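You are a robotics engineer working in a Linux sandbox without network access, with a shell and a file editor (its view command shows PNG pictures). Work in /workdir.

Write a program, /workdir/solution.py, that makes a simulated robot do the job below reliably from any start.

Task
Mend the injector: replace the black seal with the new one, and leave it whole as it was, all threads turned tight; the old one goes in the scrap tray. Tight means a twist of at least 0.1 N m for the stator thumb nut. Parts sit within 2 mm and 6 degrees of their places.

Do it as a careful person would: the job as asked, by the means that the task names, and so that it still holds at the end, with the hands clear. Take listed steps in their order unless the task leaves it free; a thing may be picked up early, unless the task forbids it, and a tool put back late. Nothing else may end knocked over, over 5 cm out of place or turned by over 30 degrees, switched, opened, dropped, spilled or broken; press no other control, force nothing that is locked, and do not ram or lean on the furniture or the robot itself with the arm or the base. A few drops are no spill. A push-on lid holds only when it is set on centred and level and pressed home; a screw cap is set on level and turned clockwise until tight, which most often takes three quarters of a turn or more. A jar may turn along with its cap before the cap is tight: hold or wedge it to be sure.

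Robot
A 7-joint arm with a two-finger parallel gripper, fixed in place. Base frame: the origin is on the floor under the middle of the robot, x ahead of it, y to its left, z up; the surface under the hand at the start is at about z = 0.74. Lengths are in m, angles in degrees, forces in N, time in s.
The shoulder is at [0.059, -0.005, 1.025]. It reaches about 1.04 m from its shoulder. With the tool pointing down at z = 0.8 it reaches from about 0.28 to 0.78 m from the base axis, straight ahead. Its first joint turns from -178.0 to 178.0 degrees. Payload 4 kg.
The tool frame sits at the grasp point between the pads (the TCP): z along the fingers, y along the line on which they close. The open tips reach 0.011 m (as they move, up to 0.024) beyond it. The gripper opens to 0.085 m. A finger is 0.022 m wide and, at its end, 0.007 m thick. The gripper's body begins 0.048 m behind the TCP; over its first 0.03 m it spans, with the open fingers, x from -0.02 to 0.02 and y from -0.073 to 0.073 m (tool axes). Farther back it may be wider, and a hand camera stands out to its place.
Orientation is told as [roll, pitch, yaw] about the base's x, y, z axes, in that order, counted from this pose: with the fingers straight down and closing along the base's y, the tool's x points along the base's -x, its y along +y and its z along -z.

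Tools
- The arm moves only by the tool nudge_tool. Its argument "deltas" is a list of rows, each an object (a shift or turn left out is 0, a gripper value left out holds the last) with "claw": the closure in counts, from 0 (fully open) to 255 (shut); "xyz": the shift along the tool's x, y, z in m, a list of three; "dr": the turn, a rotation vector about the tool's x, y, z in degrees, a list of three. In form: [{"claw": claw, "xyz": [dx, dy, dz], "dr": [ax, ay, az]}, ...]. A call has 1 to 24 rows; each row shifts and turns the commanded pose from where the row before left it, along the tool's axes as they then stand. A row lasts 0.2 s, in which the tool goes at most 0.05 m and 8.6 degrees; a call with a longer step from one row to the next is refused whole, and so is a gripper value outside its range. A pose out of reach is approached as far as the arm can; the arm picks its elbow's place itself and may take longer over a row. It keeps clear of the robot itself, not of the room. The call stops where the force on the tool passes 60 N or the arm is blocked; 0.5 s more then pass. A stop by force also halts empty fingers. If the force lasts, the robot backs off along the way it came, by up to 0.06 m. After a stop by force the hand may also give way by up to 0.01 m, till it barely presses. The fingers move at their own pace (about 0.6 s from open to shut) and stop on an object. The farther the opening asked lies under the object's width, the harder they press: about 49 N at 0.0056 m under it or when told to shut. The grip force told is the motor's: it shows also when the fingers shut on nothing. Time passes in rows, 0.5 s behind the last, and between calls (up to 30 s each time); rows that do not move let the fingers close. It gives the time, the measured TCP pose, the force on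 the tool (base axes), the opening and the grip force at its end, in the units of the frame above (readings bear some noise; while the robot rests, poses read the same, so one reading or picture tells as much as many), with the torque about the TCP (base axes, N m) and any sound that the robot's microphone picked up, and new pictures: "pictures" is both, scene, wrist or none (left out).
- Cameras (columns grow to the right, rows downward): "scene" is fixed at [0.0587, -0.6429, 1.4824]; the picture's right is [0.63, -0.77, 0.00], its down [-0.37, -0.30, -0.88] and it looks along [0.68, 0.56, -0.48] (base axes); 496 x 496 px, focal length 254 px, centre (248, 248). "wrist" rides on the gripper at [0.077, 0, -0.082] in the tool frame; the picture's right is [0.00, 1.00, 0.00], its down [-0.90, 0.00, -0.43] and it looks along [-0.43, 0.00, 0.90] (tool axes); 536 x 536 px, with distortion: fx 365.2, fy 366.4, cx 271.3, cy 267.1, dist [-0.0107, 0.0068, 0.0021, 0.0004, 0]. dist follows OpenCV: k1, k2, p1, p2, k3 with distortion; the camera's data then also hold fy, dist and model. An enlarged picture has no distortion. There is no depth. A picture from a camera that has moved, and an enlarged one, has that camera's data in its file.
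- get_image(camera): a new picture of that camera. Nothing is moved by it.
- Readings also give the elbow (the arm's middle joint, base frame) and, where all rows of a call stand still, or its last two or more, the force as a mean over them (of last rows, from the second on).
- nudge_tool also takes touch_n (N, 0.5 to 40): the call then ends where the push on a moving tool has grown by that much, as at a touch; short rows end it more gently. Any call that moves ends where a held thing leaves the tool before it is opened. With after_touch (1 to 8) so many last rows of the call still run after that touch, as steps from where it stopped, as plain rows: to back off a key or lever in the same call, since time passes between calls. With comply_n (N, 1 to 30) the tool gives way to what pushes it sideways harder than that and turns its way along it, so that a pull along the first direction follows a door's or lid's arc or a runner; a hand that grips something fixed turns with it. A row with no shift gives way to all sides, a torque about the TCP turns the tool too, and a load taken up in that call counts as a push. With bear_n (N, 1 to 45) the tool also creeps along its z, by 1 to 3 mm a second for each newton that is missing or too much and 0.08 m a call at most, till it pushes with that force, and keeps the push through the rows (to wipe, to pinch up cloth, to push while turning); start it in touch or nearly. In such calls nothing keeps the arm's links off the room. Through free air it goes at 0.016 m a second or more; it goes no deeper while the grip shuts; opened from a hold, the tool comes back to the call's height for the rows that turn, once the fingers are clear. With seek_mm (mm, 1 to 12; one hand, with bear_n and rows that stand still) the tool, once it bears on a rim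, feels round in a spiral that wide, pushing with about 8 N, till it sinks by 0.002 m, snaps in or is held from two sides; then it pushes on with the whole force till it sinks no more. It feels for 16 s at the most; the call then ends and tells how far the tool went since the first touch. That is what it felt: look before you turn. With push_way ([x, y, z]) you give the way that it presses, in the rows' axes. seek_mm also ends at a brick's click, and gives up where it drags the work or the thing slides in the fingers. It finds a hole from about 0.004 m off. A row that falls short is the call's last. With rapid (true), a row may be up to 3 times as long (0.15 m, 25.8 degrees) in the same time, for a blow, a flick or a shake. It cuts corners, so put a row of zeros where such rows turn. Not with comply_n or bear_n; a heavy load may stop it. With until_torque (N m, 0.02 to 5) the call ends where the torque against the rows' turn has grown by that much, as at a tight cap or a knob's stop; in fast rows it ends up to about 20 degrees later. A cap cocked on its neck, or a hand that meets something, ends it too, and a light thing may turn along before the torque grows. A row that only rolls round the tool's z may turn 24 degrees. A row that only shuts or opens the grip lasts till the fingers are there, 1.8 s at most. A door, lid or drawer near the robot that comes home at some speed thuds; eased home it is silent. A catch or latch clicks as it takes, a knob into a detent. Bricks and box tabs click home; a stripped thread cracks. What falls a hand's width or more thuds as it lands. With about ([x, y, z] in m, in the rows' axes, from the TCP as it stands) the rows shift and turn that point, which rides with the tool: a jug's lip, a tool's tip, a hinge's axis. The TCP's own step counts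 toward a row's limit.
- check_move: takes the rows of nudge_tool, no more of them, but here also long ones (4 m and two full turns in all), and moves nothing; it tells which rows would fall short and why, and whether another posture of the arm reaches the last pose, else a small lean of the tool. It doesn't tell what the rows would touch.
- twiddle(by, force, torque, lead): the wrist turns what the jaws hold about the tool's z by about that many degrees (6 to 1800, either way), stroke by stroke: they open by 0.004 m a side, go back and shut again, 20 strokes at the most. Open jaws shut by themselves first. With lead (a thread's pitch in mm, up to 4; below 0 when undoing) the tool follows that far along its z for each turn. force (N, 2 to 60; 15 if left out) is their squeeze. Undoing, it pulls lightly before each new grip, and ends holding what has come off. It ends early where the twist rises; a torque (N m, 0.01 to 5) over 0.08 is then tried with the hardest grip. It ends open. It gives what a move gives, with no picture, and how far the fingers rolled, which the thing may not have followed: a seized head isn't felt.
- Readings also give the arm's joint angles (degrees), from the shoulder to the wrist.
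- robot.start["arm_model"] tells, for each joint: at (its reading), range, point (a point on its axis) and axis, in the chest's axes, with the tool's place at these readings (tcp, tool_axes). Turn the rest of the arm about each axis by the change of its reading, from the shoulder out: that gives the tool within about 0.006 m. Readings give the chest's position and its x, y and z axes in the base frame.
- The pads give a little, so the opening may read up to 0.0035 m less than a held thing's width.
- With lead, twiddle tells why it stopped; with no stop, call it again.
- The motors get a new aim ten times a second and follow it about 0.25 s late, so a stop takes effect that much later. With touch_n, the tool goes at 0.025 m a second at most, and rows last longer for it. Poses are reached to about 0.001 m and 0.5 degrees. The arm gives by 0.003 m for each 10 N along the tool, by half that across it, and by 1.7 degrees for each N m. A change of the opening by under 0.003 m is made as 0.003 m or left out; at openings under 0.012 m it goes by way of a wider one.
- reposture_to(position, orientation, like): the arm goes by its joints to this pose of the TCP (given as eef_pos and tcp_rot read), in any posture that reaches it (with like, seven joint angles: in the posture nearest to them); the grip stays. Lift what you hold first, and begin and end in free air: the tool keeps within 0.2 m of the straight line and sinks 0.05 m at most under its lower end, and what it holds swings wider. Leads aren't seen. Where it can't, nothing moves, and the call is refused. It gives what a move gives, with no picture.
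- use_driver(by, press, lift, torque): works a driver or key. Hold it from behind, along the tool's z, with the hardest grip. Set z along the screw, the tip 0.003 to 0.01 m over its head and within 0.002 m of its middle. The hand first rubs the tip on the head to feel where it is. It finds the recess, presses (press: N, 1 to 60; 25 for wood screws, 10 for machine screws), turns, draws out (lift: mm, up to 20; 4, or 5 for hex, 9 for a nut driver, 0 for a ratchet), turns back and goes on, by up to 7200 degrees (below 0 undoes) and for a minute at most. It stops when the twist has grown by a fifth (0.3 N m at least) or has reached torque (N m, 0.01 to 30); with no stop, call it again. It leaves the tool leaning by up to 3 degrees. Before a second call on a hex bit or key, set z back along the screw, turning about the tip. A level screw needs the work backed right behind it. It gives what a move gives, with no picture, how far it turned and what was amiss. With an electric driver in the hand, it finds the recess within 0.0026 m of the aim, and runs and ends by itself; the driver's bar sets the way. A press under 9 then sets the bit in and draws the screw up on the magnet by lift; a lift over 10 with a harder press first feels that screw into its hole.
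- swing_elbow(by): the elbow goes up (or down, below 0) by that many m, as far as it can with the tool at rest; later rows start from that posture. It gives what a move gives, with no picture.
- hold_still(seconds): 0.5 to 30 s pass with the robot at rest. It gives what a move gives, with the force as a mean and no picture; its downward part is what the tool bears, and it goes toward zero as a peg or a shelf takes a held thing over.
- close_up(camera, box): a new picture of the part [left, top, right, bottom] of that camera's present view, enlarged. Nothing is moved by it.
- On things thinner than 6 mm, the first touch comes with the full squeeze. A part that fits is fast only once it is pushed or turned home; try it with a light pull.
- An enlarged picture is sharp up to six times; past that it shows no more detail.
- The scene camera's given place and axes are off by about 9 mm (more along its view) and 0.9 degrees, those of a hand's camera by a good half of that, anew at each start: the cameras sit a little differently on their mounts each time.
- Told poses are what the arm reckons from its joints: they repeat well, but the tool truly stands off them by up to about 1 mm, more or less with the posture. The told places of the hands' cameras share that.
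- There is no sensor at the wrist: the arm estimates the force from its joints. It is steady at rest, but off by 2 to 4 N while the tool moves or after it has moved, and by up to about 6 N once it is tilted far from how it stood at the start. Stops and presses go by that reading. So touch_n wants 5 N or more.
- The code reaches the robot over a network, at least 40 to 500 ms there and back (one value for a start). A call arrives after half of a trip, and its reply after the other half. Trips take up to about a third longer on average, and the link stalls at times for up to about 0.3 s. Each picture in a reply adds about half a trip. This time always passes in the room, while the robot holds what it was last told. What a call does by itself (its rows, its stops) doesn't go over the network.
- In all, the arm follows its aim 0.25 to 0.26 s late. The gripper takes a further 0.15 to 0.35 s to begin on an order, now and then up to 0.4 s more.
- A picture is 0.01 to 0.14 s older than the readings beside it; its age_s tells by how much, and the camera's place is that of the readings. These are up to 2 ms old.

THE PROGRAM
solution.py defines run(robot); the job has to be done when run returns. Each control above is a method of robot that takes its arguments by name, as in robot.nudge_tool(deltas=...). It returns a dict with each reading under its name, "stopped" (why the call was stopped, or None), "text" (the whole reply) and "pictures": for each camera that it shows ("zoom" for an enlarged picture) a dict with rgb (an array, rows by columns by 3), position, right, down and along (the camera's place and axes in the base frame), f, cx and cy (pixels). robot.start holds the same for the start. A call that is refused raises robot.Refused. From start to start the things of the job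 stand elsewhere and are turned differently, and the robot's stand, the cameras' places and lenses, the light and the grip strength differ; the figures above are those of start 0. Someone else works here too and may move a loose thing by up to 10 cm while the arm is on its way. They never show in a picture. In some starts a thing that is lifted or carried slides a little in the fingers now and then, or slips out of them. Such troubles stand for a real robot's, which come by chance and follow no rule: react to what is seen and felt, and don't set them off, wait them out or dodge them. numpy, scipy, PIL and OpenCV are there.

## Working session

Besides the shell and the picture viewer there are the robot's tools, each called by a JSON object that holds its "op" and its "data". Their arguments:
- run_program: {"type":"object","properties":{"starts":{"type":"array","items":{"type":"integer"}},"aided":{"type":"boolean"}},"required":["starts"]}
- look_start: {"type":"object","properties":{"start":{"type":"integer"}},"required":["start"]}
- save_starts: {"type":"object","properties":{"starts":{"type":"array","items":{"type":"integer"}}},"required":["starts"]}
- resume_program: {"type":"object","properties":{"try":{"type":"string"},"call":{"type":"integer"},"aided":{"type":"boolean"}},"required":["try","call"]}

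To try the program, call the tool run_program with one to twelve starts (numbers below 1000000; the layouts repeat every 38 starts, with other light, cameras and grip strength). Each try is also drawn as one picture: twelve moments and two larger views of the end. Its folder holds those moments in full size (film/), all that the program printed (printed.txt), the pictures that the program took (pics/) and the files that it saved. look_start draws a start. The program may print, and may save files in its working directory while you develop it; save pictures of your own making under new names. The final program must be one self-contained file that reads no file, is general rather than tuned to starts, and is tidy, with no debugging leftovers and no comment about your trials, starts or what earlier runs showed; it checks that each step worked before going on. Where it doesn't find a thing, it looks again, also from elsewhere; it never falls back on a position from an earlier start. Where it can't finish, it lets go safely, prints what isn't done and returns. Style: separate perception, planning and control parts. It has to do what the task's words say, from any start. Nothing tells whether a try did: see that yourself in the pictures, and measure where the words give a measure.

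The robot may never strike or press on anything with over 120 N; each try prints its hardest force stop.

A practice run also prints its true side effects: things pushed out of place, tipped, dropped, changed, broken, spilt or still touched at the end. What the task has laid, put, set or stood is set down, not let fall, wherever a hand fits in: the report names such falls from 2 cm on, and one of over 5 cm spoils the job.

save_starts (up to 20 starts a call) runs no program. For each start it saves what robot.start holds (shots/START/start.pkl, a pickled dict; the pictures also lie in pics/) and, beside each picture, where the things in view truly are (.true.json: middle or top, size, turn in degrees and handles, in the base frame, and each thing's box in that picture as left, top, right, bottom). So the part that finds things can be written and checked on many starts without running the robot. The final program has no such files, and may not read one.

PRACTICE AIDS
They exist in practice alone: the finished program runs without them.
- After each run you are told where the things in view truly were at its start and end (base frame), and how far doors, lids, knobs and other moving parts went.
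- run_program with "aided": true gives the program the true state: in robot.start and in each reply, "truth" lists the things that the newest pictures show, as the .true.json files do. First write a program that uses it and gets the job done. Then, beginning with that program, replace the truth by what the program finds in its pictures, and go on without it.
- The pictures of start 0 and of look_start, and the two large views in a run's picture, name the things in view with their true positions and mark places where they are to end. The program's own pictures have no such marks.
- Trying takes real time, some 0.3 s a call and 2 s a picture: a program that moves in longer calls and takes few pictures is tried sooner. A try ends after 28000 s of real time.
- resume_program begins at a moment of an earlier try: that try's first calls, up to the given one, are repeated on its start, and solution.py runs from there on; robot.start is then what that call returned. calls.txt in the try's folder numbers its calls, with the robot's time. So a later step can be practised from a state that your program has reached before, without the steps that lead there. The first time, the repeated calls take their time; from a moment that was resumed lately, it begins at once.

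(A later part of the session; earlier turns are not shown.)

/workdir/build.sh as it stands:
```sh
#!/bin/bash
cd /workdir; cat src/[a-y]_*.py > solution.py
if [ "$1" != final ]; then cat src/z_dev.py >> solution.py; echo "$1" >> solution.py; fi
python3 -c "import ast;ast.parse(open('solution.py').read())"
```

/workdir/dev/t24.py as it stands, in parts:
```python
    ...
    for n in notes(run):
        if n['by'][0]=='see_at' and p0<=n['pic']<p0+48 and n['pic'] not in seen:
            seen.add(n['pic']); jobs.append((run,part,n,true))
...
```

```bash
cd /workdir && cat src/f_control.py src/g_eyes.py
```

```text
# ======================================================================================
# Control: the arm and its camera
# ======================================================================================

ROWS_PER_CALL = 24
TURN_PER_ROW = 8.0
ROLL_PER_ROW = 23.8


def claw_row(gap):
    return {"claw": int(np.clip(round(255 * (1 - gap / FULL_GAP)), 0, 255))}


def plunge_row(depth):
    return {"xyz": [0.0, 0.0, float(depth)]}


class Arm:
    """Moves the tool and keeps track of the pose that is commanded."""

    def __init__(self, robot):
        self.robot = robot
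        self.adopt(robot.start)

    def adopt(self, reading):
        self.reading = reading
        self.aim = self.pose

    @property
    def pose(self):
        roll, pitch, yaw = self.reading["tcp_rot"]
        return tool_pose(self.reading["eef_pos"], yaw, pitch, roll)

    @property
    def gap(self):
        return self.reading["finger_gap"]

    @property
    def twist(self):
        """How far the tool is turned from the easy yaw, counted the way the wrist went."""
        wrist = self.reading["joint angles"][6]
        return wrist + wrap(twist_of(self.aim) - wrist)

    @property
    def flipped(self):
        """Whether the wrist has turned over, which leaves it little range."""
        return abs(self.reading["joint angles"][4]) > 100

    @property
    def fell_short(self):
        return any(key.startswith("out of reach") for key in self.reading)

    def send(self, rows, **options):
        """Runs the rows; tells whether the touch or torque that was asked for ended them."""
        for first in range(0, len(rows), ROWS_PER_CALL):
            batch = rows[first:first + ROWS_PER_CALL]
            start = self.aim
            self.reading = self.robot.nudge_tool(deltas=batch, **options)
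            for row in batch:
                self.aim = self.aim @ frame(row.get("xyz", [0, 0, 0]), turn(row.get("dr", [0, 0, 0])))
            stopped = self.reading["stopped"] or ""
            way = origin(self.aim) - origin(start)
            if "row's line" in stopped and np.linalg.norm(way) > 0.1 * MM:
                done = (origin(self.pose) - origin(start)) @ way / (way @ way)
                self.aim = shifted(self.aim, (done - 1) * way)
            elif stopped or self.fell_short:
                self.aim = self.pose
                if not stopped:
                    return False
            if "left the tool" in stopped:
                raise Slipped("a part slipped from the fingers")
            if stopped and "asked" not in stopped:
                raise Trouble("the arm was " + stopped)
            if stopped:
                return True
        return False

    def rows_to(self, target, step):
        """Rows to a pose, swinging round the shoulder and keeping the wrist within its range."""
        start, end = origin(self.aim) - SHOULDER, origin(target) - SHOULDER
        swing = wrap(azimuth(end) - azimuth(start))
        shift = turn([0, 0, -swing]) @ end - start
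        angles = tool_angles(self.aim)
        change = tool_angles(target) - angles
        change[2] = twist_of(target) - self.twist + swing
        length = np.hypot(np.linalg.norm(shift), np.radians(swing) * max(apart(start, UP), apart(end, UP)))
        count = int(np.ceil(max(length / step, np.abs(change).sum() / TURN_PER_ROW, 1)))
        rows, last = [], self.aim
        for share in np.arange(1, count + 1) / count:
            roll, pitch, yaw = angles + share * change
            position = SHOULDER + turn([0, 0, share * swing]) @ (start + share * shift)
            pose = within_reach(tool_pose(position, yaw, pitch, roll), 2 * MM)
            hop = inverse(last) @ pose
            rows.append({"xyz": origin(hop).tolist(),
                         "dr": Rotation.from_matrix(hop[:3, :3]).as_rotvec(degrees=True).tolist()})
            last = pose
        return rows

    def roll_rows(self, twist, about=None):
        """Rows that roll the tool to that twist of the wrist, about its z or a parallel through a point."""
        angle = self.twist - twist
        count = max(1, int(np.ceil(abs(angle) / (ROLL_PER_ROW if about is None else TURN_PER_ROW))))
        row = {"dr": [0.0, 0.0, angle / count]}
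        if about is not None:
            row["xyz"] = (about - turn(row["dr"]) @ about).tolist()
        return [row] * count

    def move(self, target, step=0.03, gap=None, **options):
        rows = self.rows_to(target, step)
        if gap is not None:
            rows[0].update(claw_row(gap))
        return self.send(rows, **options)

    def rise(self, distance, step=0.02, **options):
        return self.move(shifted(self.aim, distance * UP), step, **options)

    def lower(self, distance, force):
        """Goes straight down by at most that distance; tells whether it touched something."""
        return self.rise(-distance, 0.004, touch_n=force)

    def cross(self, target, height, gap):
        """Rises to that height and goes to above a pose; tells whether the arm got there."""
        if self.aim[2, 3] < height - 2 * MM:
            self.rise(height - self.aim[2, 3])
        over = shifted(target, max(0.0, height - target[2, 3]) * UP)
        self.move(over, gap=gap)
        return not self.fell_short or np.linalg.norm(origin(self.pose) - origin(over)) < 5 * MM

    def travel(self, target, height, gap=None):
        """Goes to a pose by way of a safe height, and of a plain posture if the present one won't do."""
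        if self.flipped or not self.cross(target, height, gap):
            self.untwist()
            height = HIGH_Z
            if not self.cross(target, height, gap) and target[2, 3] < height:
                raise Trouble("the arm does not get to its place")
        if height > target[2, 3] + 0.1 * MM and self.move(target, 0.02, touch_n=12):
            raise Trouble("something is in the hand's way")

    def settle(self, target, tolerance):
        """Corrects the command until the tool stands at the target, in free air."""
        for _ in range(7):
            miss = origin(target) - origin(self.pose)
            slant = Rotation.from_matrix(target[:3, :3] @ self.pose[:3, :3].T).as_rotvec(degrees=True)
            if np.hypot(*miss[:2]) < tolerance and abs(miss[2]) < 1 * MM and np.linalg.norm(slant) < 0.9:
                return
            if np.linalg.norm(miss) > 12 * MM:
                break
            gain = 1.0 if np.linalg.norm(miss) > 2 * MM else 0.6
            axes = turn(0.6 * slant * (np.linalg.norm(slant) > 0.6)) @ self.aim[:3, :3]
            self.move(frame(origin(self.aim) + gain * miss, axes), 0.01)
        if np.linalg.norm(origin(target) - origin(self.pose)) > 2 * MM:
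            raise Trouble("the arm does not get to its place")

    def grip(self, gap):
        self.send([claw_row(gap)])

    def holds(self, part):
        narrowest = part.width - (5 if part.keyed else 8) * MM
        widest = np.hypot(part.width, part.height) + 1 * MM
        return narrowest < self.gap < widest and self.reading["grasp_force"] > 10

    def rest(self):
        self.adopt(self.robot.hold_still(seconds=1))

    def twiddle(self, **options):
        """Turns what is between the fingers; returns why that ended."""
        self.adopt(self.robot.twiddle(**options))
        return self.reading["stopped"] or ""

    def untwist(self):
        """Brings the arm into a plain posture, with the camera on the far side of the hand."""
        if self.aim[2, 3] < HIGH_Z - 0.02:
            self.rise(HIGH_Z - self.aim[2, 3])
        bearing = np.clip(azimuth(origin(self.pose) - SHOULDER), -85, 85)
        for way in bearing * np.array([1.0, 0.7, 0.4]):
            target = tool_pose(at_height(SHOULDER + 0.42 * heading(way), 1.08), way + 180, 25)
            try:
                return self.adopt(self.robot.reposture_to(position=origin(target).tolist(),
                                                          orientation=tool_angles(target).tolist(),
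                                                          like=[float(way), 15, 0, 85, 0, 55, 0]))
            except self.robot.Refused:
                continue
        self.move(target)


class Camera:
    """Takes pictures with the hand's camera, in the same frame as the arm's readings."""

    def __init__(self, robot, arm):
        self.robot, self.arm = robot, arm
        self.correction = np.eye(4)
        self.lens = View(robot.start["pictures"]["wrist"])
        self.mount = frame(CAMERA_MOUNT, (inverse(arm.pose) @ self.lens.told)[:3, :3])
        self.offsets = []

    def view_of(self, picture):
        self.offsets.append(picture["position"] - place(self.arm.pose, CAMERA_MOUNT))
        return View(picture, self.correction, np.median(self.offsets[-15:], axis=0))

    def wide(self):
        return self.view_of(self.robot.get_image(camera="wrist")["pictures"]["wrist"])

    def zoom(self, point, size):
        """An enlarged view of a square of that size around a point."""
        pose = self.arm.pose @ self.mount @ self.correction
        height, width = self.lens.rgb.shape[:2]
        depth = max((point - origin(pose)) @ pose[:3, 2], 0.05)
        half = np.clip(self.lens.focal[0] * size / 2 / depth, width / 12, min(width, height) / 2)
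        u, v = np.clip(self.lens.project(point, pose), half, [width - half, height - half])
        box = [int(u - half), int(v - half), int(u + half), int(v + half)]
        return self.view_of(self.robot.close_up(camera="wrist", box=box)["pictures"]["zoom"])

    def tool_in(self, view):
        """The tool's pose at the moment of a picture."""
        pose = self.arm.pose
        return shifted(pose, origin(view.told) - place(pose, CAMERA_MOUNT))


# ======================================================================================
# Control: looking
# ======================================================================================

SWEEP = [0.6 * heading(angle) for angle in (30, 65, 100, -5, -40, 120, -75)]
FACING = -80.0      # about the turn from its bearing at which a thing faces the robot
STUD_LEVELS = mm(0, 7, 14, 21, 28, 35, 42)


class Eyes:
    """Finds the things of the job, bringing the hand's camera to where it can see them."""

    def __init__(self, robot, arm, world):
        self.arm, self.world = arm, world
        self.camera = Camera(robot, arm)
        self.scene = View(robot.start["pictures"]["scene"])

    def map_bench(self):
        self.world.bench.add(self.camera.wide(), self.arm.gap)

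    def overlook(self, point):
        """Maps the bench around a point from high up."""
        gap = None if self.world.carried else FULL_GAP
        self.arm.travel(overlook(at_height(point, BENCH_Z), 0.44, 0.09), HIGH_Z, gap)
        self.map_bench()

    def hover(self, point, yaw, ahead, gap=None):
        """Goes to the safe height, with a point that far towards the camera's side."""
        height = safe_height(self.world)
        self.arm.travel(viewpoint(point, yaw, height, ahead), height, gap)

    def find_slab(self, slab, hint, avoid=None):
        """The pose of a plate or tray, looked for at the hint first and then all over the bench."""
        for point in ([] if hint is None else [origin(hint)]) + SWEEP:
            self.overlook(point)
            pose = self.world.bench.find(slab, avoid=avoid)
            if pose is not None and apart(origin(pose), point) > 0.09:
                self.overlook(origin(pose))
                pose = self.world.bench.find(slab, origin(pose), avoid)
            if pose is not None:
                return pose
        raise Trouble("the %s is not to be seen" % slab.name)

    def survey(self):
        """Finds the tray, the valve and the new seal's board."""
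        world = self.world
        glimpse = BenchMap()
        glimpse.add(self.scene)
        self.arm.untwist()
        world.tray = self.find_slab(SCRAP_TRAY, glimpse.find(SCRAP_TRAY, least=0.3))
        plate = world.bench.find(VALVE_PLATE)
        self.find_plate(glimpse.find(VALVE_PLATE, least=0.3) if plate is None else plate)
        board = world.bench.find(SEAL_BOARD, avoid=origin(world.stand))
        if board is None:
            board = self.find_slab(SEAL_BOARD, None, origin(world.stand))
        world.board, world.inland = board, world.bench.inland(glimpse)
        world.new_seal.pose = upright(at_height(origin(board), PEDESTAL_Z), azimuth(origin(board)) + FACING + 90)
        self.calibrate()

    def find_plate(self, hint):
        """Fixes the stand's pose roughly, by its base plate."""
        world, plate = self.world, self.find_slab(VALVE_PLATE, hint)
        before = world.stand
        if before is None:
            before = upright(BODY_Z * UP, azimuth(origin(plate)) + FACING)
        yaw = yaw_of(before) + wrap(yaw_of(plate) - yaw_of(before), 180)
        world.stand = upright(at_height(origin(plate), before[2, 3]), yaw)

    def calibrate(self):
        """Looks at the valve from four sides, which tells how the camera sits on the hand."""
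        world, stand, sightings = self.world, self.world.stand, []
        for swing in (None, 80, 0, -80):
            top = place(stand, 43 * MM * UP)
            if swing is None:
                self.arm.travel(overlook(top, 0.17), safe_height(world))
                view = self.camera.zoom(top, 0.12)
                stand = locate(view, world.valve_edges(), levels(stand, mm(-8, 0, 8)), 0.025, FLOATING, 24)
            else:
                self.arm.move(viewpoint(top, easy_yaw(top) + swing, safe_height(world) + 0.012, 0.035))
                view = self.camera.zoom(top, 0.09)
                stand = locate(view, world.valve_edges(), stand, 0.014, FLOATING, 6)
            if stand is None:
                raise Trouble("the valve is not on its plate")
            sightings.append((view, stand))
            stand = upright(place(stand, 33 * MM * UP) - 33 * MM * UP, yaw_of(stand))
        correction, stand, miss = calibrate_camera(sightings)
        if miss > 1 * MM:
            raise Trouble("the views of the valve disagree")
        self.camera.correction, world.stand = correction, stand

    def view_valve(self, yaw, ahead, size, gap=None):
        top = place(self.world.stand, 25 * MM * UP)
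        self.hover(top, yaw, ahead, gap)
        return self.camera.zoom(top, size)

    def see_valve(self, yaw, gap=None):
        """Fixes the stand's pose anew, with the tool turned as for the work to come."""
        world = self.world
        stand = locate_stand(self.view_valve(yaw, 0.055, 0.085, gap), world, world.stand, 6 * MM, 6)
        if stand is not None:
            world.stand = stand
            return
        self.find_plate(world.stand)
        for twist in (0, 70, -70):
            view = self.view_valve(easy_yaw(origin(world.stand)) + twist, 0.06, 0.13)
            stand = locate_stand(view, world, world.stand, 0.025, 24)
            if stand is not None:
                world.stand = stand
                raise Trouble("the valve had to be found again")
        raise Trouble("the valve does not look as it should")

    def sits(self, item):
        """Whether a part lies level on its seat."""
        seat = self.world.seat_of(item)
        view = self.view_valve(grip_yaw(self.world, item, seat), 0.035, 0.08)
        pose = locate(view, item.part.face, seat, 3 * MM, FLOATING, 6 * item.part.keyed, 0.72)
        if pose is None:
            return False
        middle = item.part.height * UP
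        off = place(inverse(seat) @ pose, middle) - middle
        return np.hypot(*off[:2]) < 2.5 * MM and abs(off[2]) < 3.5 * MM and tilt_of(pose) < 6

    def note(self, item, pose):
        """Takes a sighting as the part's pose, unless it is none or shows another part."""
        if pose is None or self.world.is_another(item, pose):
            return False
        item.pose = pose
        return True

    def see_on_valve(self, item):
        """Looks for a part that rests on the valve, on its seat or off it; tells whether it is there."""
        part, seat = item.part, self.world.seat_of(item)
        if self.sits(item):
            item.mounted = True
            return True
        view = self.camera.zoom(place(self.world.stand, STUD_TOP * UP), 0.12)
        guesses = levels(seat, STUD_LEVELS[STUD_LEVELS < item.entry + 7 * MM])
        return self.note(item, locate(view, part.edges, guesses, 0.025, FLOATING, 90 * part.keyed, 0.5))

    def see_loose(self, item, spread, yaw_spread):
        """Looks from where the hand stands for a part near its last place; tells whether it is there."""
        part = item.part
        view = self.camera.zoom(place(item.pose, part.height / 2 * UP), part.width + 2 * spread + 0.02)
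        return self.note(item, locate_loose(view, self.world, part, item.pose, spread, yaw_spread))

    def see_closely(self, item, spread, yaw_spread):
        """Goes over a part's last place and looks for it; one that has fallen over is seen from straight above."""
        world, part = self.world, item.part
        if not fallen(item.pose):
            self.hover(origin(item.pose), grip_yaw(world, item, item.pose), 0.04, part.width + 0.014)
            if not self.see_loose(item, spread, yaw_spread):
                return False
        if fallen(item.pose):
            self.arm.travel(overlook(footing(part, item.pose), 0.27), safe_height(world), part.width + 0.014)
            return self.see_loose(item, spread, yaw_spread)
        return True

    def see_at(self, item, spot, yaw):
        """Looks from high up for a part around a spot; tells whether it is there."""
        part = item.part
        guess = upright(self.world.ground(spot) - part.foot * UP, yaw)
        view = self.camera.zoom(place(guess, part.height / 2 * UP), part.width + 0.1)
        pose = locate_leaning_disc(view, self.world, part, spot, 0.04) if part.keyed else None
        if pose is None:
            pose = locate_loose(view, self.world, part, guess, 0.04, 90)
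        return pose is not None and apart(origin(pose), origin(self.world.stand)) > 0.03 and self.note(item, pose)

    def find(self, item):
        """Finds a part that is neither mounted nor carried: where it was last, else all around."""
        world, last = self.world, item.pose
        if apart(origin(last), origin(world.stand)) < 0.05:
            if self.see_on_valve(item):
                return
        elif self.see_closely(item, 0.035, 90):
            return
        near, bearing = origin(last), azimuth(origin(last))
        around = [near, near - 0.13 * heading(bearing)] + [near + 0.15 * heading(bearing + a) for a in (70, -70)]
        for point in around + sorted(SWEEP, key=partial(apart, near))[:4]:
            self.overlook(point)
            for spot in list(world.bench.spots(point, 0.3))[:25]:
                if self.see_at(item, spot, yaw_of(last)):
                    if (item.part.keyed and aslant(item.pose)) or self.see_closely(item, 0.02, 9):
                        return
                    self.overlook(point)
        item.pose = last
        raise Trouble("the %s is not to be seen" % item.part.name)

    def see_held(self, item):
        """Measures how the carried part sits in the fingers; tells whether it is still as it was gripped."""
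        part = item.part
        if askew(item):
            return False
        middle = place(self.arm.pose @ item.held, 0.6 * part.height * UP)
        view = self.camera.zoom(middle, part.width + 0.024)
        tool = self.camera.tool_in(view)
        pose = locate(view, part.edges, tool @ item.held, 6 * MM, FLOATING, 12 * part.keyed)
        if pose is None:
            view = self.camera.zoom(middle, part.width + 0.05)
            pose = locate(view, part.edges, slides_of(part, tool, item.held), 0.016, FLOATING, 12 * part.keyed)
        if pose is None:
            return False
        item.held = inverse(tool) @ pose
        slide = origin(item.held) - (tip_reach(part.width) + part.tips) * UP
        return (np.linalg.norm(slide) < 6 * MM and part.tips + slide[2] > -ROTOR_HEIGHT
                and lean_of(item.held) < (12 if part.keyed else 5))

    def ground_is(self, colour, point, radius, yaw):
        """Whether the ground around a point has that colour throughout."""
        self.hover(point, yaw, 0.06)
        self.map_bench()
        return self.world.bench.share(colour, point, 0.0, radius) > 0.97

    def lies_in_tray(self, item):
        """Whether a seal shows as a dark disc on the tray's red."""
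        point, bench = origin(item.pose), self.world.bench
        self.hover(point, tool_angles(self.arm.aim)[2], 0.06)
        self.map_bench()
        return bench.share(RED, point, 0.0, 0.008) < 0.3 and bench.share(RED, point, 0.019, 0.027) > 0.6
```

```bash
cd /workdir && cat src/h_hands.py src/i_job.py
```

```text
# ======================================================================================
# Control: handling
# ======================================================================================

NUT_GAP = 25 * MM
NUT_RAISE = 4 * MM          # keeps the fingertips above the boss of the head
STROKE = 300.0
THREAD_LEAD = 0.9 * MM
THREAD_START = 5.8 * MM     # a nut's height over its seat where it meets the thread
PULL = 4 * MM               # the arm's give turns this into a light pull
TIGHT_TORQUE = 0.2          # has to be felt for a nut to count as tight
LAST_TORQUE = 0.3           # about where the pads slip on the knurl
FEELERS = [np.zeros(3)] + [1.2 * MM * heading(angle) for angle in (0, 180, 60, 240, 120, 300)]


class Hands:
    """Takes parts off, sets them down and puts them on."""

    def __init__(self, arm, eyes, world):
        self.arm, self.eyes, self.world = arm, eyes, world

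    def reach_for(self, part, target, gap, height):
        """Brings the open fingers down around a part, by way of that height."""
        arm = self.arm
        over = within_reach(shifted(target, (part.height - part.tips + 4 * MM) * UP))
        arm.travel(over, height, gap)
        arm.settle(over, 0.5 * MM)
        if arm.move(target, 0.004, touch_n=9):
            if arm.pose[2, 3] > target[2, 3] + part.height / 3:
                raise Trouble("the fingers met something on their way to the " + part.name)
            target = shifted(target, (arm.pose[2, 3] - target[2, 3] + 1 * MM) * UP)
        arm.settle(target, 0.5 * MM)

    def draw_up(self, item, pose, distance):
        """Lifts the gripped part straight up from that pose; tells whether it came along freely."""
        arm, mounted = self.arm, item.mounted
        item.held = inverse(arm.pose) @ pose
        item.mounted, item.pose = False, pose
        start = arm.aim
        if arm.rise(distance, 0.004, touch_n=15):
            arm.move(start, 0.004, touch_n=20)
            item.mounted, item.held = mounted, None
            return False
        return True

    def carry_up(self, item):
        """Takes the carried part to the safe height and checks how it sits in the fingers."""
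        self.arm.rise(max(0.0, safe_height(self.world) - self.arm.aim[2, 3]))
        if not self.arm.holds(item.part):
            raise Slipped("the %s slipped from the fingers" % item.part.name)
        self.eyes.see_held(item)

    def take_hold(self, item, pose, distance):
        """Closes the fingers on a part at that pose and lifts it gently by that distance."""
        self.arm.grip(0.0)
        if not self.arm.holds(item.part):
            raise Trouble("the fingers missed the " + item.part.name)
        if not self.draw_up(item, pose, distance):
            raise Trouble("the %s sticks" % item.part.name)

    def grasp(self, item, pose, target, gap, height, distance):
        """Brings the tool to the target by way of that height, and takes the part."""
        item.balked.append(tool_angles(target)[2])
        self.reach_for(item.part, target, gap, height)
        item.balked.clear()
        self.take_hold(item, pose, distance)

    def shift_grip(self, item, yaw):
        """Lets a disc stand on its rim between the fingers, tips the hand forward about it and takes it again."""
        self.arm.grip(self.arm.gap + 8 * MM)
        item.held = None
        self.arm.move(side_grip(item, yaw, RIGHTING_PITCH, 8 * MM)[0], touch_n=20)
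        self.take_hold(item, item.pose, 0.012)

    def let_go(self, item):
        self.arm.grip(self.arm.gap + FINGER_ROOM)
        item.held = None
        self.arm.rise(0.015, 0.005)

    def pick_up(self, item):
        """Takes a part that has just been found standing loose."""
        arm, world, gap = self.arm, self.world, item.part.width + FINGER_ROOM
        if not on_valve(item):
            arm.travel(near_viewpoint(world, item), safe_height(world), gap)
            if not self.eyes.see_loose(item, 6 * MM, 9) or fallen(item.pose):
                raise Trouble("the %s is not where it was" % item.part.name)
        target = grip_pose(item.part, item.pose, grip_yaw(world, item, item.pose))
        self.grasp(item, item.pose, target, gap, arm.aim[2, 3], item.entry if on_valve(item) else 0.012)
        self.carry_up(item)

    def fetch(self, item):
        """Takes a part that lies awkwardly, and sets it down in a better way."""
        target, gap = fetching_grip(self.world, item)
        self.grasp(item, item.pose, target, gap, safe_height(self.world), 0.012)
        if lean_of(target) > RIGHTING_PITCH - 10:
            return self.set_down(item, item.laid, easy_yaw(item.laid))
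        self.carry_up(item)
        self.park(item)

    def lift_off(self, item):
        """Lifts a part off its pins or studs."""
        world, gap = self.world, item.part.width + FINGER_ROOM
        self.eyes.see_valve(grip_yaw(world, item, world.seat_of(item)), gap)
        seat = world.seat_of(item)
        target = grip_pose(item.part, seat, grip_yaw(world, item, seat))
        self.grasp(item, seat, target, gap, safe_height(world), item.entry + 4 * MM)
        self.carry_up(item)

    def set_down(self, item, point, yaw):
        """Lowers the carried part onto the ground at a point, by touch, and lets go."""
        arm = self.arm
        arm.travel(within_reach(shifted(resting_pose(item, point, yaw), 0.04 * UP)), arm.aim[2, 3])
        settled = self.eyes.see_held(item)
        target = resting_pose(item, point, yaw)
        arm.travel(within_reach(shifted(target, (0.01 if settled else 0.025) * UP)), arm.aim[2, 3])
        for force in (6, 10):
            touched = arm.lower(arm.aim[2, 3] - target[2, 3] + 0.025, force)
            if touched and arm.pose[2, 3] < target[2, 3] + 2 * MM:
                break
        if not touched:
            raise Trouble("the %s found no footing" % item.part.name)
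        pose = arm.pose @ item.held
        if item.part.keyed and on_its_side(pose):
            item.pose = shifted(pose, (point[2] - footing(item.part, pose)[2]) * UP)
            self.shift_grip(item, yaw)
            return self.set_down(item, point, yaw)
        item.laid = point if askew(item) else None
        item.pose = upright(at_height(footing(item.part, pose), point[2] - item.part.foot), yaw_of(pose))
        self.let_go(item)

    def park(self, item):
        """Sets the carried part down on a free place of the bench."""
        twist = np.clip(self.arm.twist, -100, 100) if item.part.keyed and not askew(item) else 0.0
        for _ in range(5):
            spot = parking_spot(self.world, item)
            if self.eyes.ground_is(BARE, spot, 0.05, easy_yaw(spot) + twist):
                return self.set_down(item, spot, easy_yaw(spot) + twist)
        raise Trouble("no free place on the bench")

    def lay_in_tray(self, item):
        world = self.world
        if not self.eyes.ground_is(RED, origin(world.tray), 0.03, easy_yaw(origin(world.tray))):
            world.tray = self.eyes.find_slab(SCRAP_TRAY, world.tray)
            raise Trouble("the tray had to be found again")
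        self.set_down(item, world.ground(origin(world.tray)), easy_yaw(origin(world.tray)))

    def fitting_pose(self, item):
        """The tool's pose that has the carried part on its seat."""
        seat = self.world.seat_of(item)
        if item.part.keyed:
            return seat @ inverse(item.held)
        return holding_pose(item.held, origin(seat) + THREAD_START * UP, easy_yaw(origin(seat)) + MOST_TWIST)

    def insert(self, item):
        """Lowers the carried part over its pins or studs; tells whether it went all the way."""
        arm, keyed = self.arm, item.part.keyed
        self.eyes.see_valve(tool_angles(self.fitting_pose(item))[2])
        if not self.eyes.see_held(item):
            return False
        over = item.entry + 3 * MM - (0.0 if keyed else THREAD_START)
        for offset in FEELERS:
            arm.travel(within_reach(shifted(self.fitting_pose(item), (over + 3 * MM) * UP)), arm.aim[2, 3])
            if not self.eyes.see_held(item):
                return False
            target = shifted(self.fitting_pose(item), offset)
            arm.settle(within_reach(shifted(target, over * UP)), 0.25 * MM)
            for force in (9, 15) if keyed else (6,):
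                arm.lower(arm.aim[2, 3] - target[2, 3] + 6 * MM, force)
                if arm.pose[2, 3] < target[2, 3] + (2.5 if keyed else 1.4) * MM:
                    return True
            arm.rise(target[2, 3] + over + 3 * MM - arm.aim[2, 3], 0.005)
        return False

    def press_home(self, item):
        """Pushes an inserted part onto its seat and lets go."""
        self.arm.lower(0.016, 20)
        item.pose = self.world.seat_of(item)
        self.let_go(item)

    def nut_grip(self, nut, yaw):
        return shifted(grip_pose(NUT, self.world.seat_of(nut), yaw), NUT_RAISE * UP)

    def reach_for_nut(self, nut):
        yaw = easy_yaw(origin(self.world.seat_of(nut)))
        self.eyes.see_valve(yaw, NUT_GAP)
        self.reach_for(NUT, self.nut_grip(nut, yaw), NUT_GAP, safe_height(self.world))

    def regrip_nut(self, twist, depth=0.0):
        """Opens the fingers, rolls the wrist to that twist and grips the nut again, that much deeper."""
        self.arm.send([plunge_row(depth), claw_row(NUT_GAP)] + self.arm.roll_rows(twist) + [claw_row(0.0)])
        if not self.arm.holds(NUT):
            raise Trouble("the fingers missed the thumb nut")

    def turn_nut(self, nut, twist, about=None):
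        """Turns the gripped nut until the wrist has that twist; tells whether it stopped earlier."""
        before = self.arm.twist
        stopped = self.arm.send(self.arm.roll_rows(twist, about), until_torque=LAST_TORQUE)
        nut.undone += self.arm.twist - before
        return stopped

    def unscrew(self, nut):
        """Undoes a nut, pulling lightly, until it follows the hand; then lifts it."""
        arm = self.arm
        self.reach_for_nut(nut)
        for stroke in range(14):
            self.regrip_nut(-STROKE / 2, PULL if stroke else 0.0)
            before = arm.pose[2, 3]
            arm.send([plunge_row(-PULL)] + arm.roll_rows(STROKE / 2))
            nut.undone = min(nut.undone + STROKE, 360 * THREAD_START / THREAD_LEAD)
            risen = arm.pose[2, 3] - before
            pose = upright(origin(self.world.seat_of(nut)) + (THREAD_START + risen - 1 * MM) * UP)
            if risen > 0.6 * PULL and self.draw_up(nut, pose, 0.01):
                return self.carry_up(nut)
        raise Trouble("the thumb nut does not come off")

    def start_thread(self, nut):
        """Turns an inserted nut by nearly a turn; tells whether the thread then holds it."""
        arm, held = self.arm, nut.held
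        nut.mounted, nut.held = True, None
        arm.send([plunge_row(3 * MM)])
        self.turn_nut(nut, -MOST_TWIST, origin(held))
        before = arm.pose[2, 3]
        arm.send([plunge_row(-3 * MM - PULL)])
        if arm.pose[2, 3] > before + PULL / 2:
            nut.mounted, nut.held = False, held
            return False
        arm.send([plunge_row(PULL), claw_row(NUT_GAP)])
        return True

    def screw_home(self, nut):
        """Runs down the nut that is between the fingers and turns it tight; tells whether it went all the way."""
        arm = self.arm
        target = self.nut_grip(nut, tool_angles(arm.aim)[2])
        arm.move(target, 0.004, touch_n=9)
        arm.settle(target, 0.5 * MM)
        while nut.undone > 1.5 * STROKE:
            self.regrip_nut(STROKE / 2)
            if self.turn_nut(nut, -STROKE / 2):
                break
        arm.send([claw_row(NUT_GAP)] + arm.roll_rows(60))
        for _ in range(3):
            stopped = arm.twiddle(by=1080, torque=TIGHT_TORQUE, lead=THREAD_LEAD / MM)
            nut.undone -= arm.reading["fingers rolled"]
            if stopped:
                arm.twiddle(by=60, torque=LAST_TORQUE, lead=THREAD_LEAD / MM)
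                break
        arm.rise(0.015, 0.005)
        if "rose to the torque" not in stopped:
            raise Trouble("the thumb nut does not get tight")
        return nut.undone < 2.5 * STROKE

    def recover(self):
        """Backs out after a step has failed, and notes a part that has left the fingers."""
        arm, item = self.arm, self.world.carried
        arm.rest()
        if item is not None and not arm.holds(item.part):
            pose = arm.pose @ item.held
            item.pose = upright(self.world.ground(origin(pose)) - item.part.foot * UP, yaw_of(pose))
            item.held = None
        if self.world.carried is None and arm.reading["grasp_force"] > 2:
            arm.grip(arm.gap + 0.01)
        arm.rise(max(0.0, safe_height(self.world) - arm.aim[2, 3]), 0.01, touch_n=15)


# ======================================================================================
# The job
# ======================================================================================

ATTEMPTS = 6


class Job:
    """The steps of the repair. Each can be begun again from wherever it broke off."""

    def __init__(self, robot):
        self.robot, self.world, self.arm = robot, World(), Arm(robot)
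        self.eyes = Eyes(robot, self.arm, self.world)
        self.hands = Hands(self.arm, self.eyes, self.world)

    def steps(self):
        world = self.world
        outer = world.nuts + [world.head, world.ring]
        return ([("find the valve, the tray and the new seal", self.eyes.survey)]
                + [("take off the " + item.part.name, partial(self.take_off, item)) for item in outer]
                + [("lay the black seal in the scrap tray", partial(self.scrap, world.old_seal))]
                + [("put on the " + item.part.name, partial(self.put_on, item))
                   for item in (world.new_seal, world.ring, world.head)]
                + [("screw on a thumb nut", partial(self.screw_on, nut)) for nut in world.nuts]
                + [("try the first thumb nut again", partial(self.screw_on, world.nuts[0]))])

    def take(self, item):
        """Gets a part into the fingers, from its seat or from where it lies."""
        for _ in range(6):
            if item.held is not None:
                if not askew(item):
                    return
                self.hands.park(item)
            if not item.mounted:
                self.eyes.find(item)
            if item.mounted:
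                (self.hands.lift_off if item.part.keyed else self.hands.unscrew)(item)
            elif awkward(self.world, item):
                self.hands.fetch(item)
            else:
                self.hands.pick_up(item)
        if item.held is None:
            raise Trouble("the %s does not stand up" % item.part.name)

    def take_off(self, item):
        self.take(item)
        self.hands.park(item)

    def scrap(self, item):
        self.take(item)
        self.hands.lay_in_tray(item)
        if not self.eyes.lies_in_tray(item):
            raise Trouble("the black seal is not in the tray")

    def start_over(self, item, reason):
        """Sets the carried part down, so that the next attempt takes it afresh."""
        self.hands.recover()
        if item.held is not None:
            self.hands.park(item)
        raise Trouble("the %s %s" % (item.part.name, reason))

    def put_on(self, item):
        self.take(item)
        if not self.hands.insert(item):
            self.start_over(item, "did not go on")
        self.hands.press_home(item)
        if not self.eyes.sits(item):
            raise Trouble("the %s does not sit right" % item.part.name)
        item.mounted = True

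    def screw_on(self, nut):
        hands = self.hands
        if nut.mounted:
            hands.reach_for_nut(nut)
        else:
            self.take(nut)
            if not (hands.insert(nut) and hands.start_thread(nut)):
                self.start_over(nut, "did not catch its thread")
        if not hands.screw_home(nut):
            self.take(nut)
            self.start_over(nut, "jammed before it was home")
        nut.undone = 0.0

    def attempt(self, step):
        """Runs a step, backing out and beginning it again when it fails; tells whether it worked."""
        for count in range(ATTEMPTS):
            try:
                if count:
                    self.hands.recover()
                step()
                return True
            except (Trouble, self.robot.Refused) as trouble:
                print("Trouble:", trouble)
        return False

    def clear_hand(self):
        """Sets down whatever is carried, and draws the hand back from the work."""
        self.hands.recover()
        if self.world.carried is not None:
            self.hands.park(self.world.carried)
        yaw = easy_yaw(origin(self.arm.pose))
        self.arm.travel(tool_pose(at_height(SHOULDER - 0.45 * heading(yaw), 1.05), yaw), HIGH_Z)

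    def run(self):
        left = self.steps()
        while left and self.attempt(left[0][1]):
            left.pop(0)
        self.attempt(self.clear_hand)
        print("Not done: " + "; ".join(name for name, _ in left) if left else "The injector is mended.")


def run(robot):
    Job(robot).run()
```

```bash
cd /workdir && cat dev/common.py dev/lean.py dev/drops.py dev/pv.py; ls runs | tail -12; cat src/z_dev.py
```

```text
import sys,glob,json,pickle,os
src=''.join(open(f).read() for f in sorted(glob.glob('/workdir/src/[a-y]_*.py')))
exec(compile(src,'src','exec'))
np.set_printoptions(precision=3,suppress=True,linewidth=200)
def load(f):
    p=json.load(open(f[:-4]+'.json')); p={k:(np.array(v) if isinstance(v,list) else v) for k,v in p.items()}
    p['rgb']=cv2.imread(f)[...,::-1]; return p
def draw(view,edges,pose,im=None,col=(255,0,0),k=1):
    im=cv2.resize(view.rgb.astype(np.uint8),None,fx=k,fy=k) if im is None else im
    pts,_,_=edge_points(view,edges,pose)
    for u in view.project(place(pose,pts)):
        cv2.circle(im,tuple(np.round(((u+0.5)*k-0.5)*16).astype(int).tolist()),14,col,-1,cv2.LINE_AA,4)
    return im
def mont(ims,cols,out='/workdir/dev/a.png',size=400,labels=None):
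    ims=[cv2.resize(np.clip(i,0,255).astype(np.uint8),(size,size),interpolation=cv2.INTER_AREA) for i in ims]
    if labels:
        for i,l in zip(ims,labels): cv2.putText(i,str(l),(3,14),0,0.45,(255,255,0),1)
    while len(ims)%cols: ims.append(np.zeros_like(ims[0]))
    cv2.imwrite(out,np.vstack([np.hstack(ims[i:i+cols]) for i in range(0,len(ims),cols)])[...,::-1])
def true0(s):
    th={}
    for c in ('scene','wrist'):
        for t in json.load(open(f'/workdir/shots/{s%38}/pics/000_{c}.true.json'))['things']: th[t['name']]=t
    return th
def v(*a): return np.array(a,float)*MM
def radii(view,edges,pose,reach=0.6*MM):
    """per edge: least-squares offset of radius and centre (mm) in its own plane"""
    pts,out,own=edge_points(view,edges,pose); dark=np.array([e.dark for e in edges])[own]
    found,n,w=trace_edges(view,pose,pts,out,dark,reach); res=[]
    for k,e in enumerate(edges):
        m=(own==k)&(w>0.5)
        if m.sum()<8: res.append([np.nan]*4); continue
        f=lambda x:((view.project(place(pose,pts[m]+out[m]*x[0]*MM+v(x[1],x[2],0)))-found[m])*n[m]).sum(1)
        r=least_squares(f,[0,0,0],loss='cauchy',f_scale=0.4); res.append([e.radius/MM+r.x[0],e.middle[0]/MM+r.x[1],e.middle[1]/MM+r.x[2],np.median(abs(r.fun))])
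    return np.array(res)
def note(*a): pass
def notes(run):
    out=[]; f=open(f'/workdir/runs/{run}/notes.pkl','rb')
    while True:
        try: out.append(pickle.load(f))
        except EOFError: return out
def pics(run): return sorted(glob.glob(f'/workdir/runs/{run}/pics/*.png'),key=lambda f:(int(os.path.basename(f).split('_')[0]),f))
def view_of(run,n):
    vw=View(load(pics(run)[n['pic']])); vw.pose=n['cam']; return vw
def trace(run): return [json.loads(l) for l in open(f'/workdir/runs/{run}/trace.jsonl')]
def sides_of(part):
    """For either side of a disc, its edges round the axis and the part's pose in their frame."""
    sides = [(part.edges, frame()), (part.back, frame(part.height * UP, turn([180, 0, 0])))]
    return [([edge for edge in edges if not edge.middle[:2].any()], pose) for edges, pose in sides if edges]


def locate_leaning(view, part, point, spread):
    grid = Grid(upright(point + part.width / 2 * UP), spread + 0.7 * part.width, part.width / 55)
    directions = edge_directions(gradients(*grid.paint(view)))
    allowed = np.linalg.norm(grid.local, axis=-1) <= spread
    sight = (origin(view.pose) - point) / np.linalg.norm(origin(view.pose) - point)
    tries = []
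    for (edges, inner), tilt, way in product(sides_of(part), range(20, 91, 10), range(0, 360, 15)):
        pose = frame(axes=turn(tilt * heading(way)))
        if pose[:3, 2] @ sight > 0.2:
            pose = shifted(pose, point - footing(part, pose @ inner))
            points, outward, _ = edge_points(view, edges, pose)
            score = allowed * stroke_scores(view, grid, directions, place(inverse(grid.pose) @ pose, points),
                                            np.cross(UP, outward) @ pose[:3, :3].T)
            tries.append((score.max(), edges, shifted(pose, grid.local[peak(score)]), inner))
    out = []
    for score, edges, pose, inner in sorted(tries, key=lambda t: -t[0])[:4]:
        fit = fit_edges(view, edges, pose, np.array([20 * MM, 20 * MM, 20 * MM, 15, 15, 0]), 2 * grid.cell)
        out.append((score, fit, edges, inner))
    return out
exec(open('dev/common.py').read())
import re
for run in sorted(glob.glob('runs/%s_*'%sys.argv[1])):
    run=run[5:]; tr=trace(run); L=open(f'runs/{run}/log.txt').read().split('\n')
    for i,l in enumerate(L):
        if 'DROP' in l:
            c=int(l.split()[0][1:]); name=' '.join(l.split()[5:7]); r=l.split()[8]
            st=[t for x in tr for t in (x.get('truth') or []) if t['name']=='valve stand'][0]; S=upright(at_height(st['centre'],BENCH_Z),st['yaw'])
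            t=[t for x in tr[c-1:c+40] for t in (x.get('truth') or []) if t['name']==name][:1]
            nxt=[re.sub(r'.*PRINT (Trouble: )?','',x)[:34] for x in L[i+1:] if 'PRINT' in x][1:3]
            print(run[4:],'c%d'%c,name,'r',r,[(place(inverse(S),x['centre']).__truediv__(MM).round().astype(int).tolist(),x['tilt']) for x in t],nxt)
exec(open('dev/common.py').read())
ims=[];lab=[]
for a in sys.argv[1:]:
    run,ps=a.split(':')
    for p in ps.split(','):
        f=glob.glob(f'runs/{run}/pics/{int(p):03d}_*.png')[0]; j=json.load(open(f[:-4]+'.json'))
        ims.append(cv2.imread(f)[...,::-1]); lab.append('%s %s %s'%(run[9:],p,np.round(j['position'],2)))
mont(ims,4 if len(ims)>6 else 3,size=360 if len(ims)>6 else 440,labels=lab)
027_start526
027_start9
028_start101
029_start108
030_start500
030_start501
030_start503
030_start505
030_start510
030_start513
030_start520
030_start527


import builtins, inspect, json, pickle, time, traceback
np.set_printoptions(precision=2, suppress=True, linewidth=200)
TRUTH = []
LOG = open("log.txt", "w", buffering=1)
CALLS = open("trace.jsonl", "w", buffering=1)
NOTES = open("notes.pkl", "wb")
COUNT = {"calls": 0, "pics": 2, "t": 0, "t0": time.time()}
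LIMIT, RESUME, LAST, EXTRA = 19, None, {}, None

def log(*a):
    a = [round(float(x), 2) if isinstance(x, (float, np.floating)) and abs(x) > 0.1 else round(float(x), 4) if isinstance(x, (float, np.floating)) else x for x in a]
    builtins.print("c%d p%d t%.0f r%.0f" % (COUNT["calls"], COUNT["pics"] - 1, COUNT["t"], time.time() - COUNT["t0"]), *a, file=LOG)

def print(*a):
    log("PRINT", *a); builtins.print(*[str(x)[:110] for x in a])

def _keep(name):
    inner = globals()[name]
    def call(*a, **k):
        LAST[name] = inner(*a, **k)
        return LAST[name]
    globals()[name] = call
_keep("search_edges"); _keep("fit_edges"); _keep("calibrate_camera")
_locate = locate
def locate(view, edges, guess, spread, *a, **k):
    pose = _locate(view, edges, guess, spread, *a, **k)
    fit, score = LAST["fit_edges"], LAST["search_edges"][1]
    by = [f.function for f in inspect.stack()[1:6] if f.function not in ('call', 'locate_loose', 'standing')]
    pickle.dump(dict(pic=COUNT["pics"] - 1, cam=view.pose, edges=[tuple(e) for e in edges], guess=np.reshape(guess,(-1,4,4))[0], spread=spread, score=score, pose=fit.pose, ok=pose is not None, support=fit.support, by=by, truth=list(TRUTH)), NOTES); NOTES.flush()
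    d = inverse(np.reshape(guess,(-1,4,4))[0]) @ fit.pose
    log("     ", by[0], by[1], "ok" if pose is not None else "NONE", score, fit.support, "d", origin(d) / MM, "yaw %.1f tilt %.1f" % (yaw_of(d), tilt_of(d)))
    return pose

_lying = locate_lying_nut
def locate_lying_nut(view, point, spread):
    pose = _lying(view, point, spread)
    if pose is not None:
        log("      lying", place(pose, mm(0, 0, 11)) / MM, azimuth(pose[:3, 2]), [(np.array(t["centre"]) / MM, t["yaw"], t["tilt"]) for t in TRUTH if "centre" in t and apart(t["centre"], origin(pose)) < 0.03])
        if LAST.get("flip"): pose = pose @ frame(mm(0, 0, 32), turn([180, 0, 0]))
    return pose

def drop(job, item, point, z, pitch, yaw=None):
    def go():
        job.take(item)
        job.arm.travel(within_reach(tool_pose(at_height(point(), z), easy_yaw(point()) + (yaw or 0), pitch)), safe_height(job.world))
        job.arm.grip(item.part.width + 0.015); job.hands.recover()
    return "drop", go

def _watch(cls, name):
    inner = getattr(cls, name)
    def call(self, *a, **k):
        what = [x.part.name for x in a if isinstance(x, Item)]
        try:
            out = inner(self, *a, **k)
        except Exception as e:
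            log("  ", name, what, "RAISED", repr(e)[:150]); raise
        extra = []
        for x in a:
            if isinstance(x, Item):
                if x.held is not None: extra += ["held", origin(x.held) / MM, "lean %.1f" % lean_of(x.held)]
                if name == "insert" and x.held is not None: extra += ["miss", (origin(self.arm.pose) - origin(self.fitting_pose(x))) / MM]
                if name in ("screw_home", "unscrew"): extra += ["undone", x.undone]
                if name in ("find", "set_down") and x.pose is not None: extra += [origin(x.pose) / MM, 'tilt %.0f az %.0f' % (tilt_of(x.pose), azimuth(x.pose[:3, 2]))]
        if name in ("see_valve", "calibrate"): extra += [origin(self.world.stand) / MM, yaw_of(self.world.stand)]
        if name == "calibrate": extra += [origin(self.camera.correction) / MM, LAST["calibrate_camera"][2] / MM]
        if name == "find_slab": out_ = origin(out); extra += [a[0].name, out_ / MM]
        log("  ", name, *what, "" if out is None or name == "find_slab" else out / MM if name == "height_change" else out, *extra)
        return out
    setattr(cls, name, call)
for _n in "find_slab calibrate see_valve sits find see_held ground_is lies_in_tray".split(): _watch(Eyes, _n)
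for _n in "shift_grip pick_up fetch lift_off set_down insert press_home draw_up unscrew start_thread screw_home recover".split(): _watch(Hands, _n)

class Proxy:
    def __init__(self, robot):
        self._r = robot; self.start = robot.start; self.Refused = robot.Refused
    def __getattr__(self, name):
        def call(**kw):
            rep = getattr(self._r, name)(**kw)
            COUNT["calls"] += 1; COUNT["pics"] += len(rep.get("pictures") or {}); COUNT["t"] = rep.get("t", COUNT["t"])
            if rep.get("pictures") and "truth" in rep: TRUTH[:] = rep["truth"]
            rows = kw.pop("deltas", None)
            rec = {k: v for k, v in rep.items() if k not in ("pictures", "text", "chest position", "chest axes", "elbow") and (k != "truth" or rep.get("pictures"))}
            rec.update(n=COUNT["calls"], call=name, kw=kw, rows=rows and [len(rows), rows[0]], pic=COUNT["pics"] - 1 if rep.get("pictures") else None,
                       by=[f.function for f in inspect.stack()[1:9] if f.function != "call"], real=round(time.time() - COUNT["t0"], 1))
            CALLS.write(json.dumps(rec, default=lambda o: np.asarray(o).tolist()) + "\n")
            return rep
        return call

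def run(robot):
    proxy, first = Proxy(robot), 0
    if RESUME:
        st = pickle.load(open("/workdir/runs/%s/state%d.pkl" % RESUME, "rb")); first = RESUME[1]
        proxy.start = st["start"]
    job = Job(proxy)
    w, cam = job.world, job.eyes.camera
    if RESUME:
        for item, d in zip(w.items, st["items"]): vars(item).update(d)
        w.stand, w.tray, w.board, w.bench.classes, w.inland = st["world"]
        cam.correction, cam.offsets, job.arm.aim, job.arm.reading = st["rest"]
    steps = list(enumerate(job.steps()))
    def logged(k, name, step):
        def go():
            if ("seen", k) not in LAST:
                LAST["seen", k] = 1
                pickle.dump(dict(calls=COUNT["calls"], start={a: b for a, b in proxy.start.items()}, items=[{a: b for a, b in vars(i).items() if a != "part"} for i in w.items],
                                 world=(w.stand, w.tray, w.board, w.bench.classes, w.inland), rest=(cam.correction, cam.offsets, job.arm.aim, job.arm.reading)), open("state%d.pkl" % k, "wb"))
            log("=== step", k, name)
            step()
        return name, go
    if EXTRA: steps += [(20 + k, s) for k, s in enumerate(EXTRA(job))]
    job.steps = lambda: [logged(k, *s) for k, s in steps if first <= k < LIMIT or k >= 20]
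    try:
        job.run()
    except Exception:
        log(traceback.format_exc()); builtins.print(traceback.format_exc()[-300:])

_leaning = locate_leaning_disc
def locate_leaning_disc(view, world, part, point, spread):
    pose = _leaning(view, world, part, point, spread)
    if pose is not None:
        log("      leaning", place(pose, (part.height + part.foot) / 2 * UP) / MM, tilt_of(pose), azimuth(pose[:3, 2]), [(np.array(t["centre"]) / MM, t["tilt"]) for t in TRUTH if "centre" in t and apart(t["centre"], origin(pose)) < 0.03])
    return pose
```

```bash
cd /workdir && ./build.sh final && cp solution.py old/final31.py && sed -i "s/^CASES=.*/CASES=[('030_start500',HEAD,110),('030_start505',HEAD,409)]/; s/p0<=n\['pic'\]<p0+48/p0<=n['pic']<p0+140/" dev/t24.py && time python3 dev/t24.py; python3 dev/drops.py 030 | grep -E "start500|start505"
```

```text
246
500 23 N 0.53 [0.19 0.06 0.15] tilt 144/90 foot 3 vis 0.85 [-5.2  7.6 -0.9]
500 49 N 0.44 [0.32 0.45 0.01] tilt 120/90 foot 18 vis 0.15 [38.6  4.7 19.3]
500 76 N 0.50 [0.25 0.13 0.02] tilt 24/90 foot 6 vis 0.86 [-4.8  3.3 -0.7]
500 99 N 0.47 [0.23 0.14 0.24] tilt 69/90 foot 14 vis 0.21 [-22.   25.2  15.3]
500 122 N 0.49 [0.19 0.11 0.38] tilt 18/90 foot -1 vis 0.98 [ -5.7   5.7 -10.9]
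505 106 N 0.80 [0.66 0.66 0.94] tilt 136/132 foot -0 vis 0.97 [-0.3 -2.   1.6]
505 109 N 0.46 [0.13 0.23 0.31] tilt 103/132 foot 7 vis 0.68 [-1.2  2.6 11.3]
505 139 N 0.02 [0. 0. 0.] tilt 150/132 foot 8 vis 0.98 [-32.2 -34.    6. ]
2.8210481657245294
start500 c110 stator head r 18 [([-58, -109, 28], 90)] ['the stator head is not to be seen', 'Not done: take off the stator head']
start505 c175 black seal r 60 [([-1, -116, 5], 0)] ['dropped new seal', 'dropped new seal']
start505 c236 new seal r 69 [([151, 133, 4], 180)] ['dropped new seal', 'the new seal is not where it was']
start505 c266 new seal r 77 [([-85, -127, 4], 0)] ['the new seal is not where it was', 'dropped stator head']
start505 c409 stator head r 14 [([-107, 149, 25], 132)] ['the stator head is not to be seen', 'Not done: put on the stator head']
real	3m1.235s
user	5m55.652s
sys	0m1.781s
```

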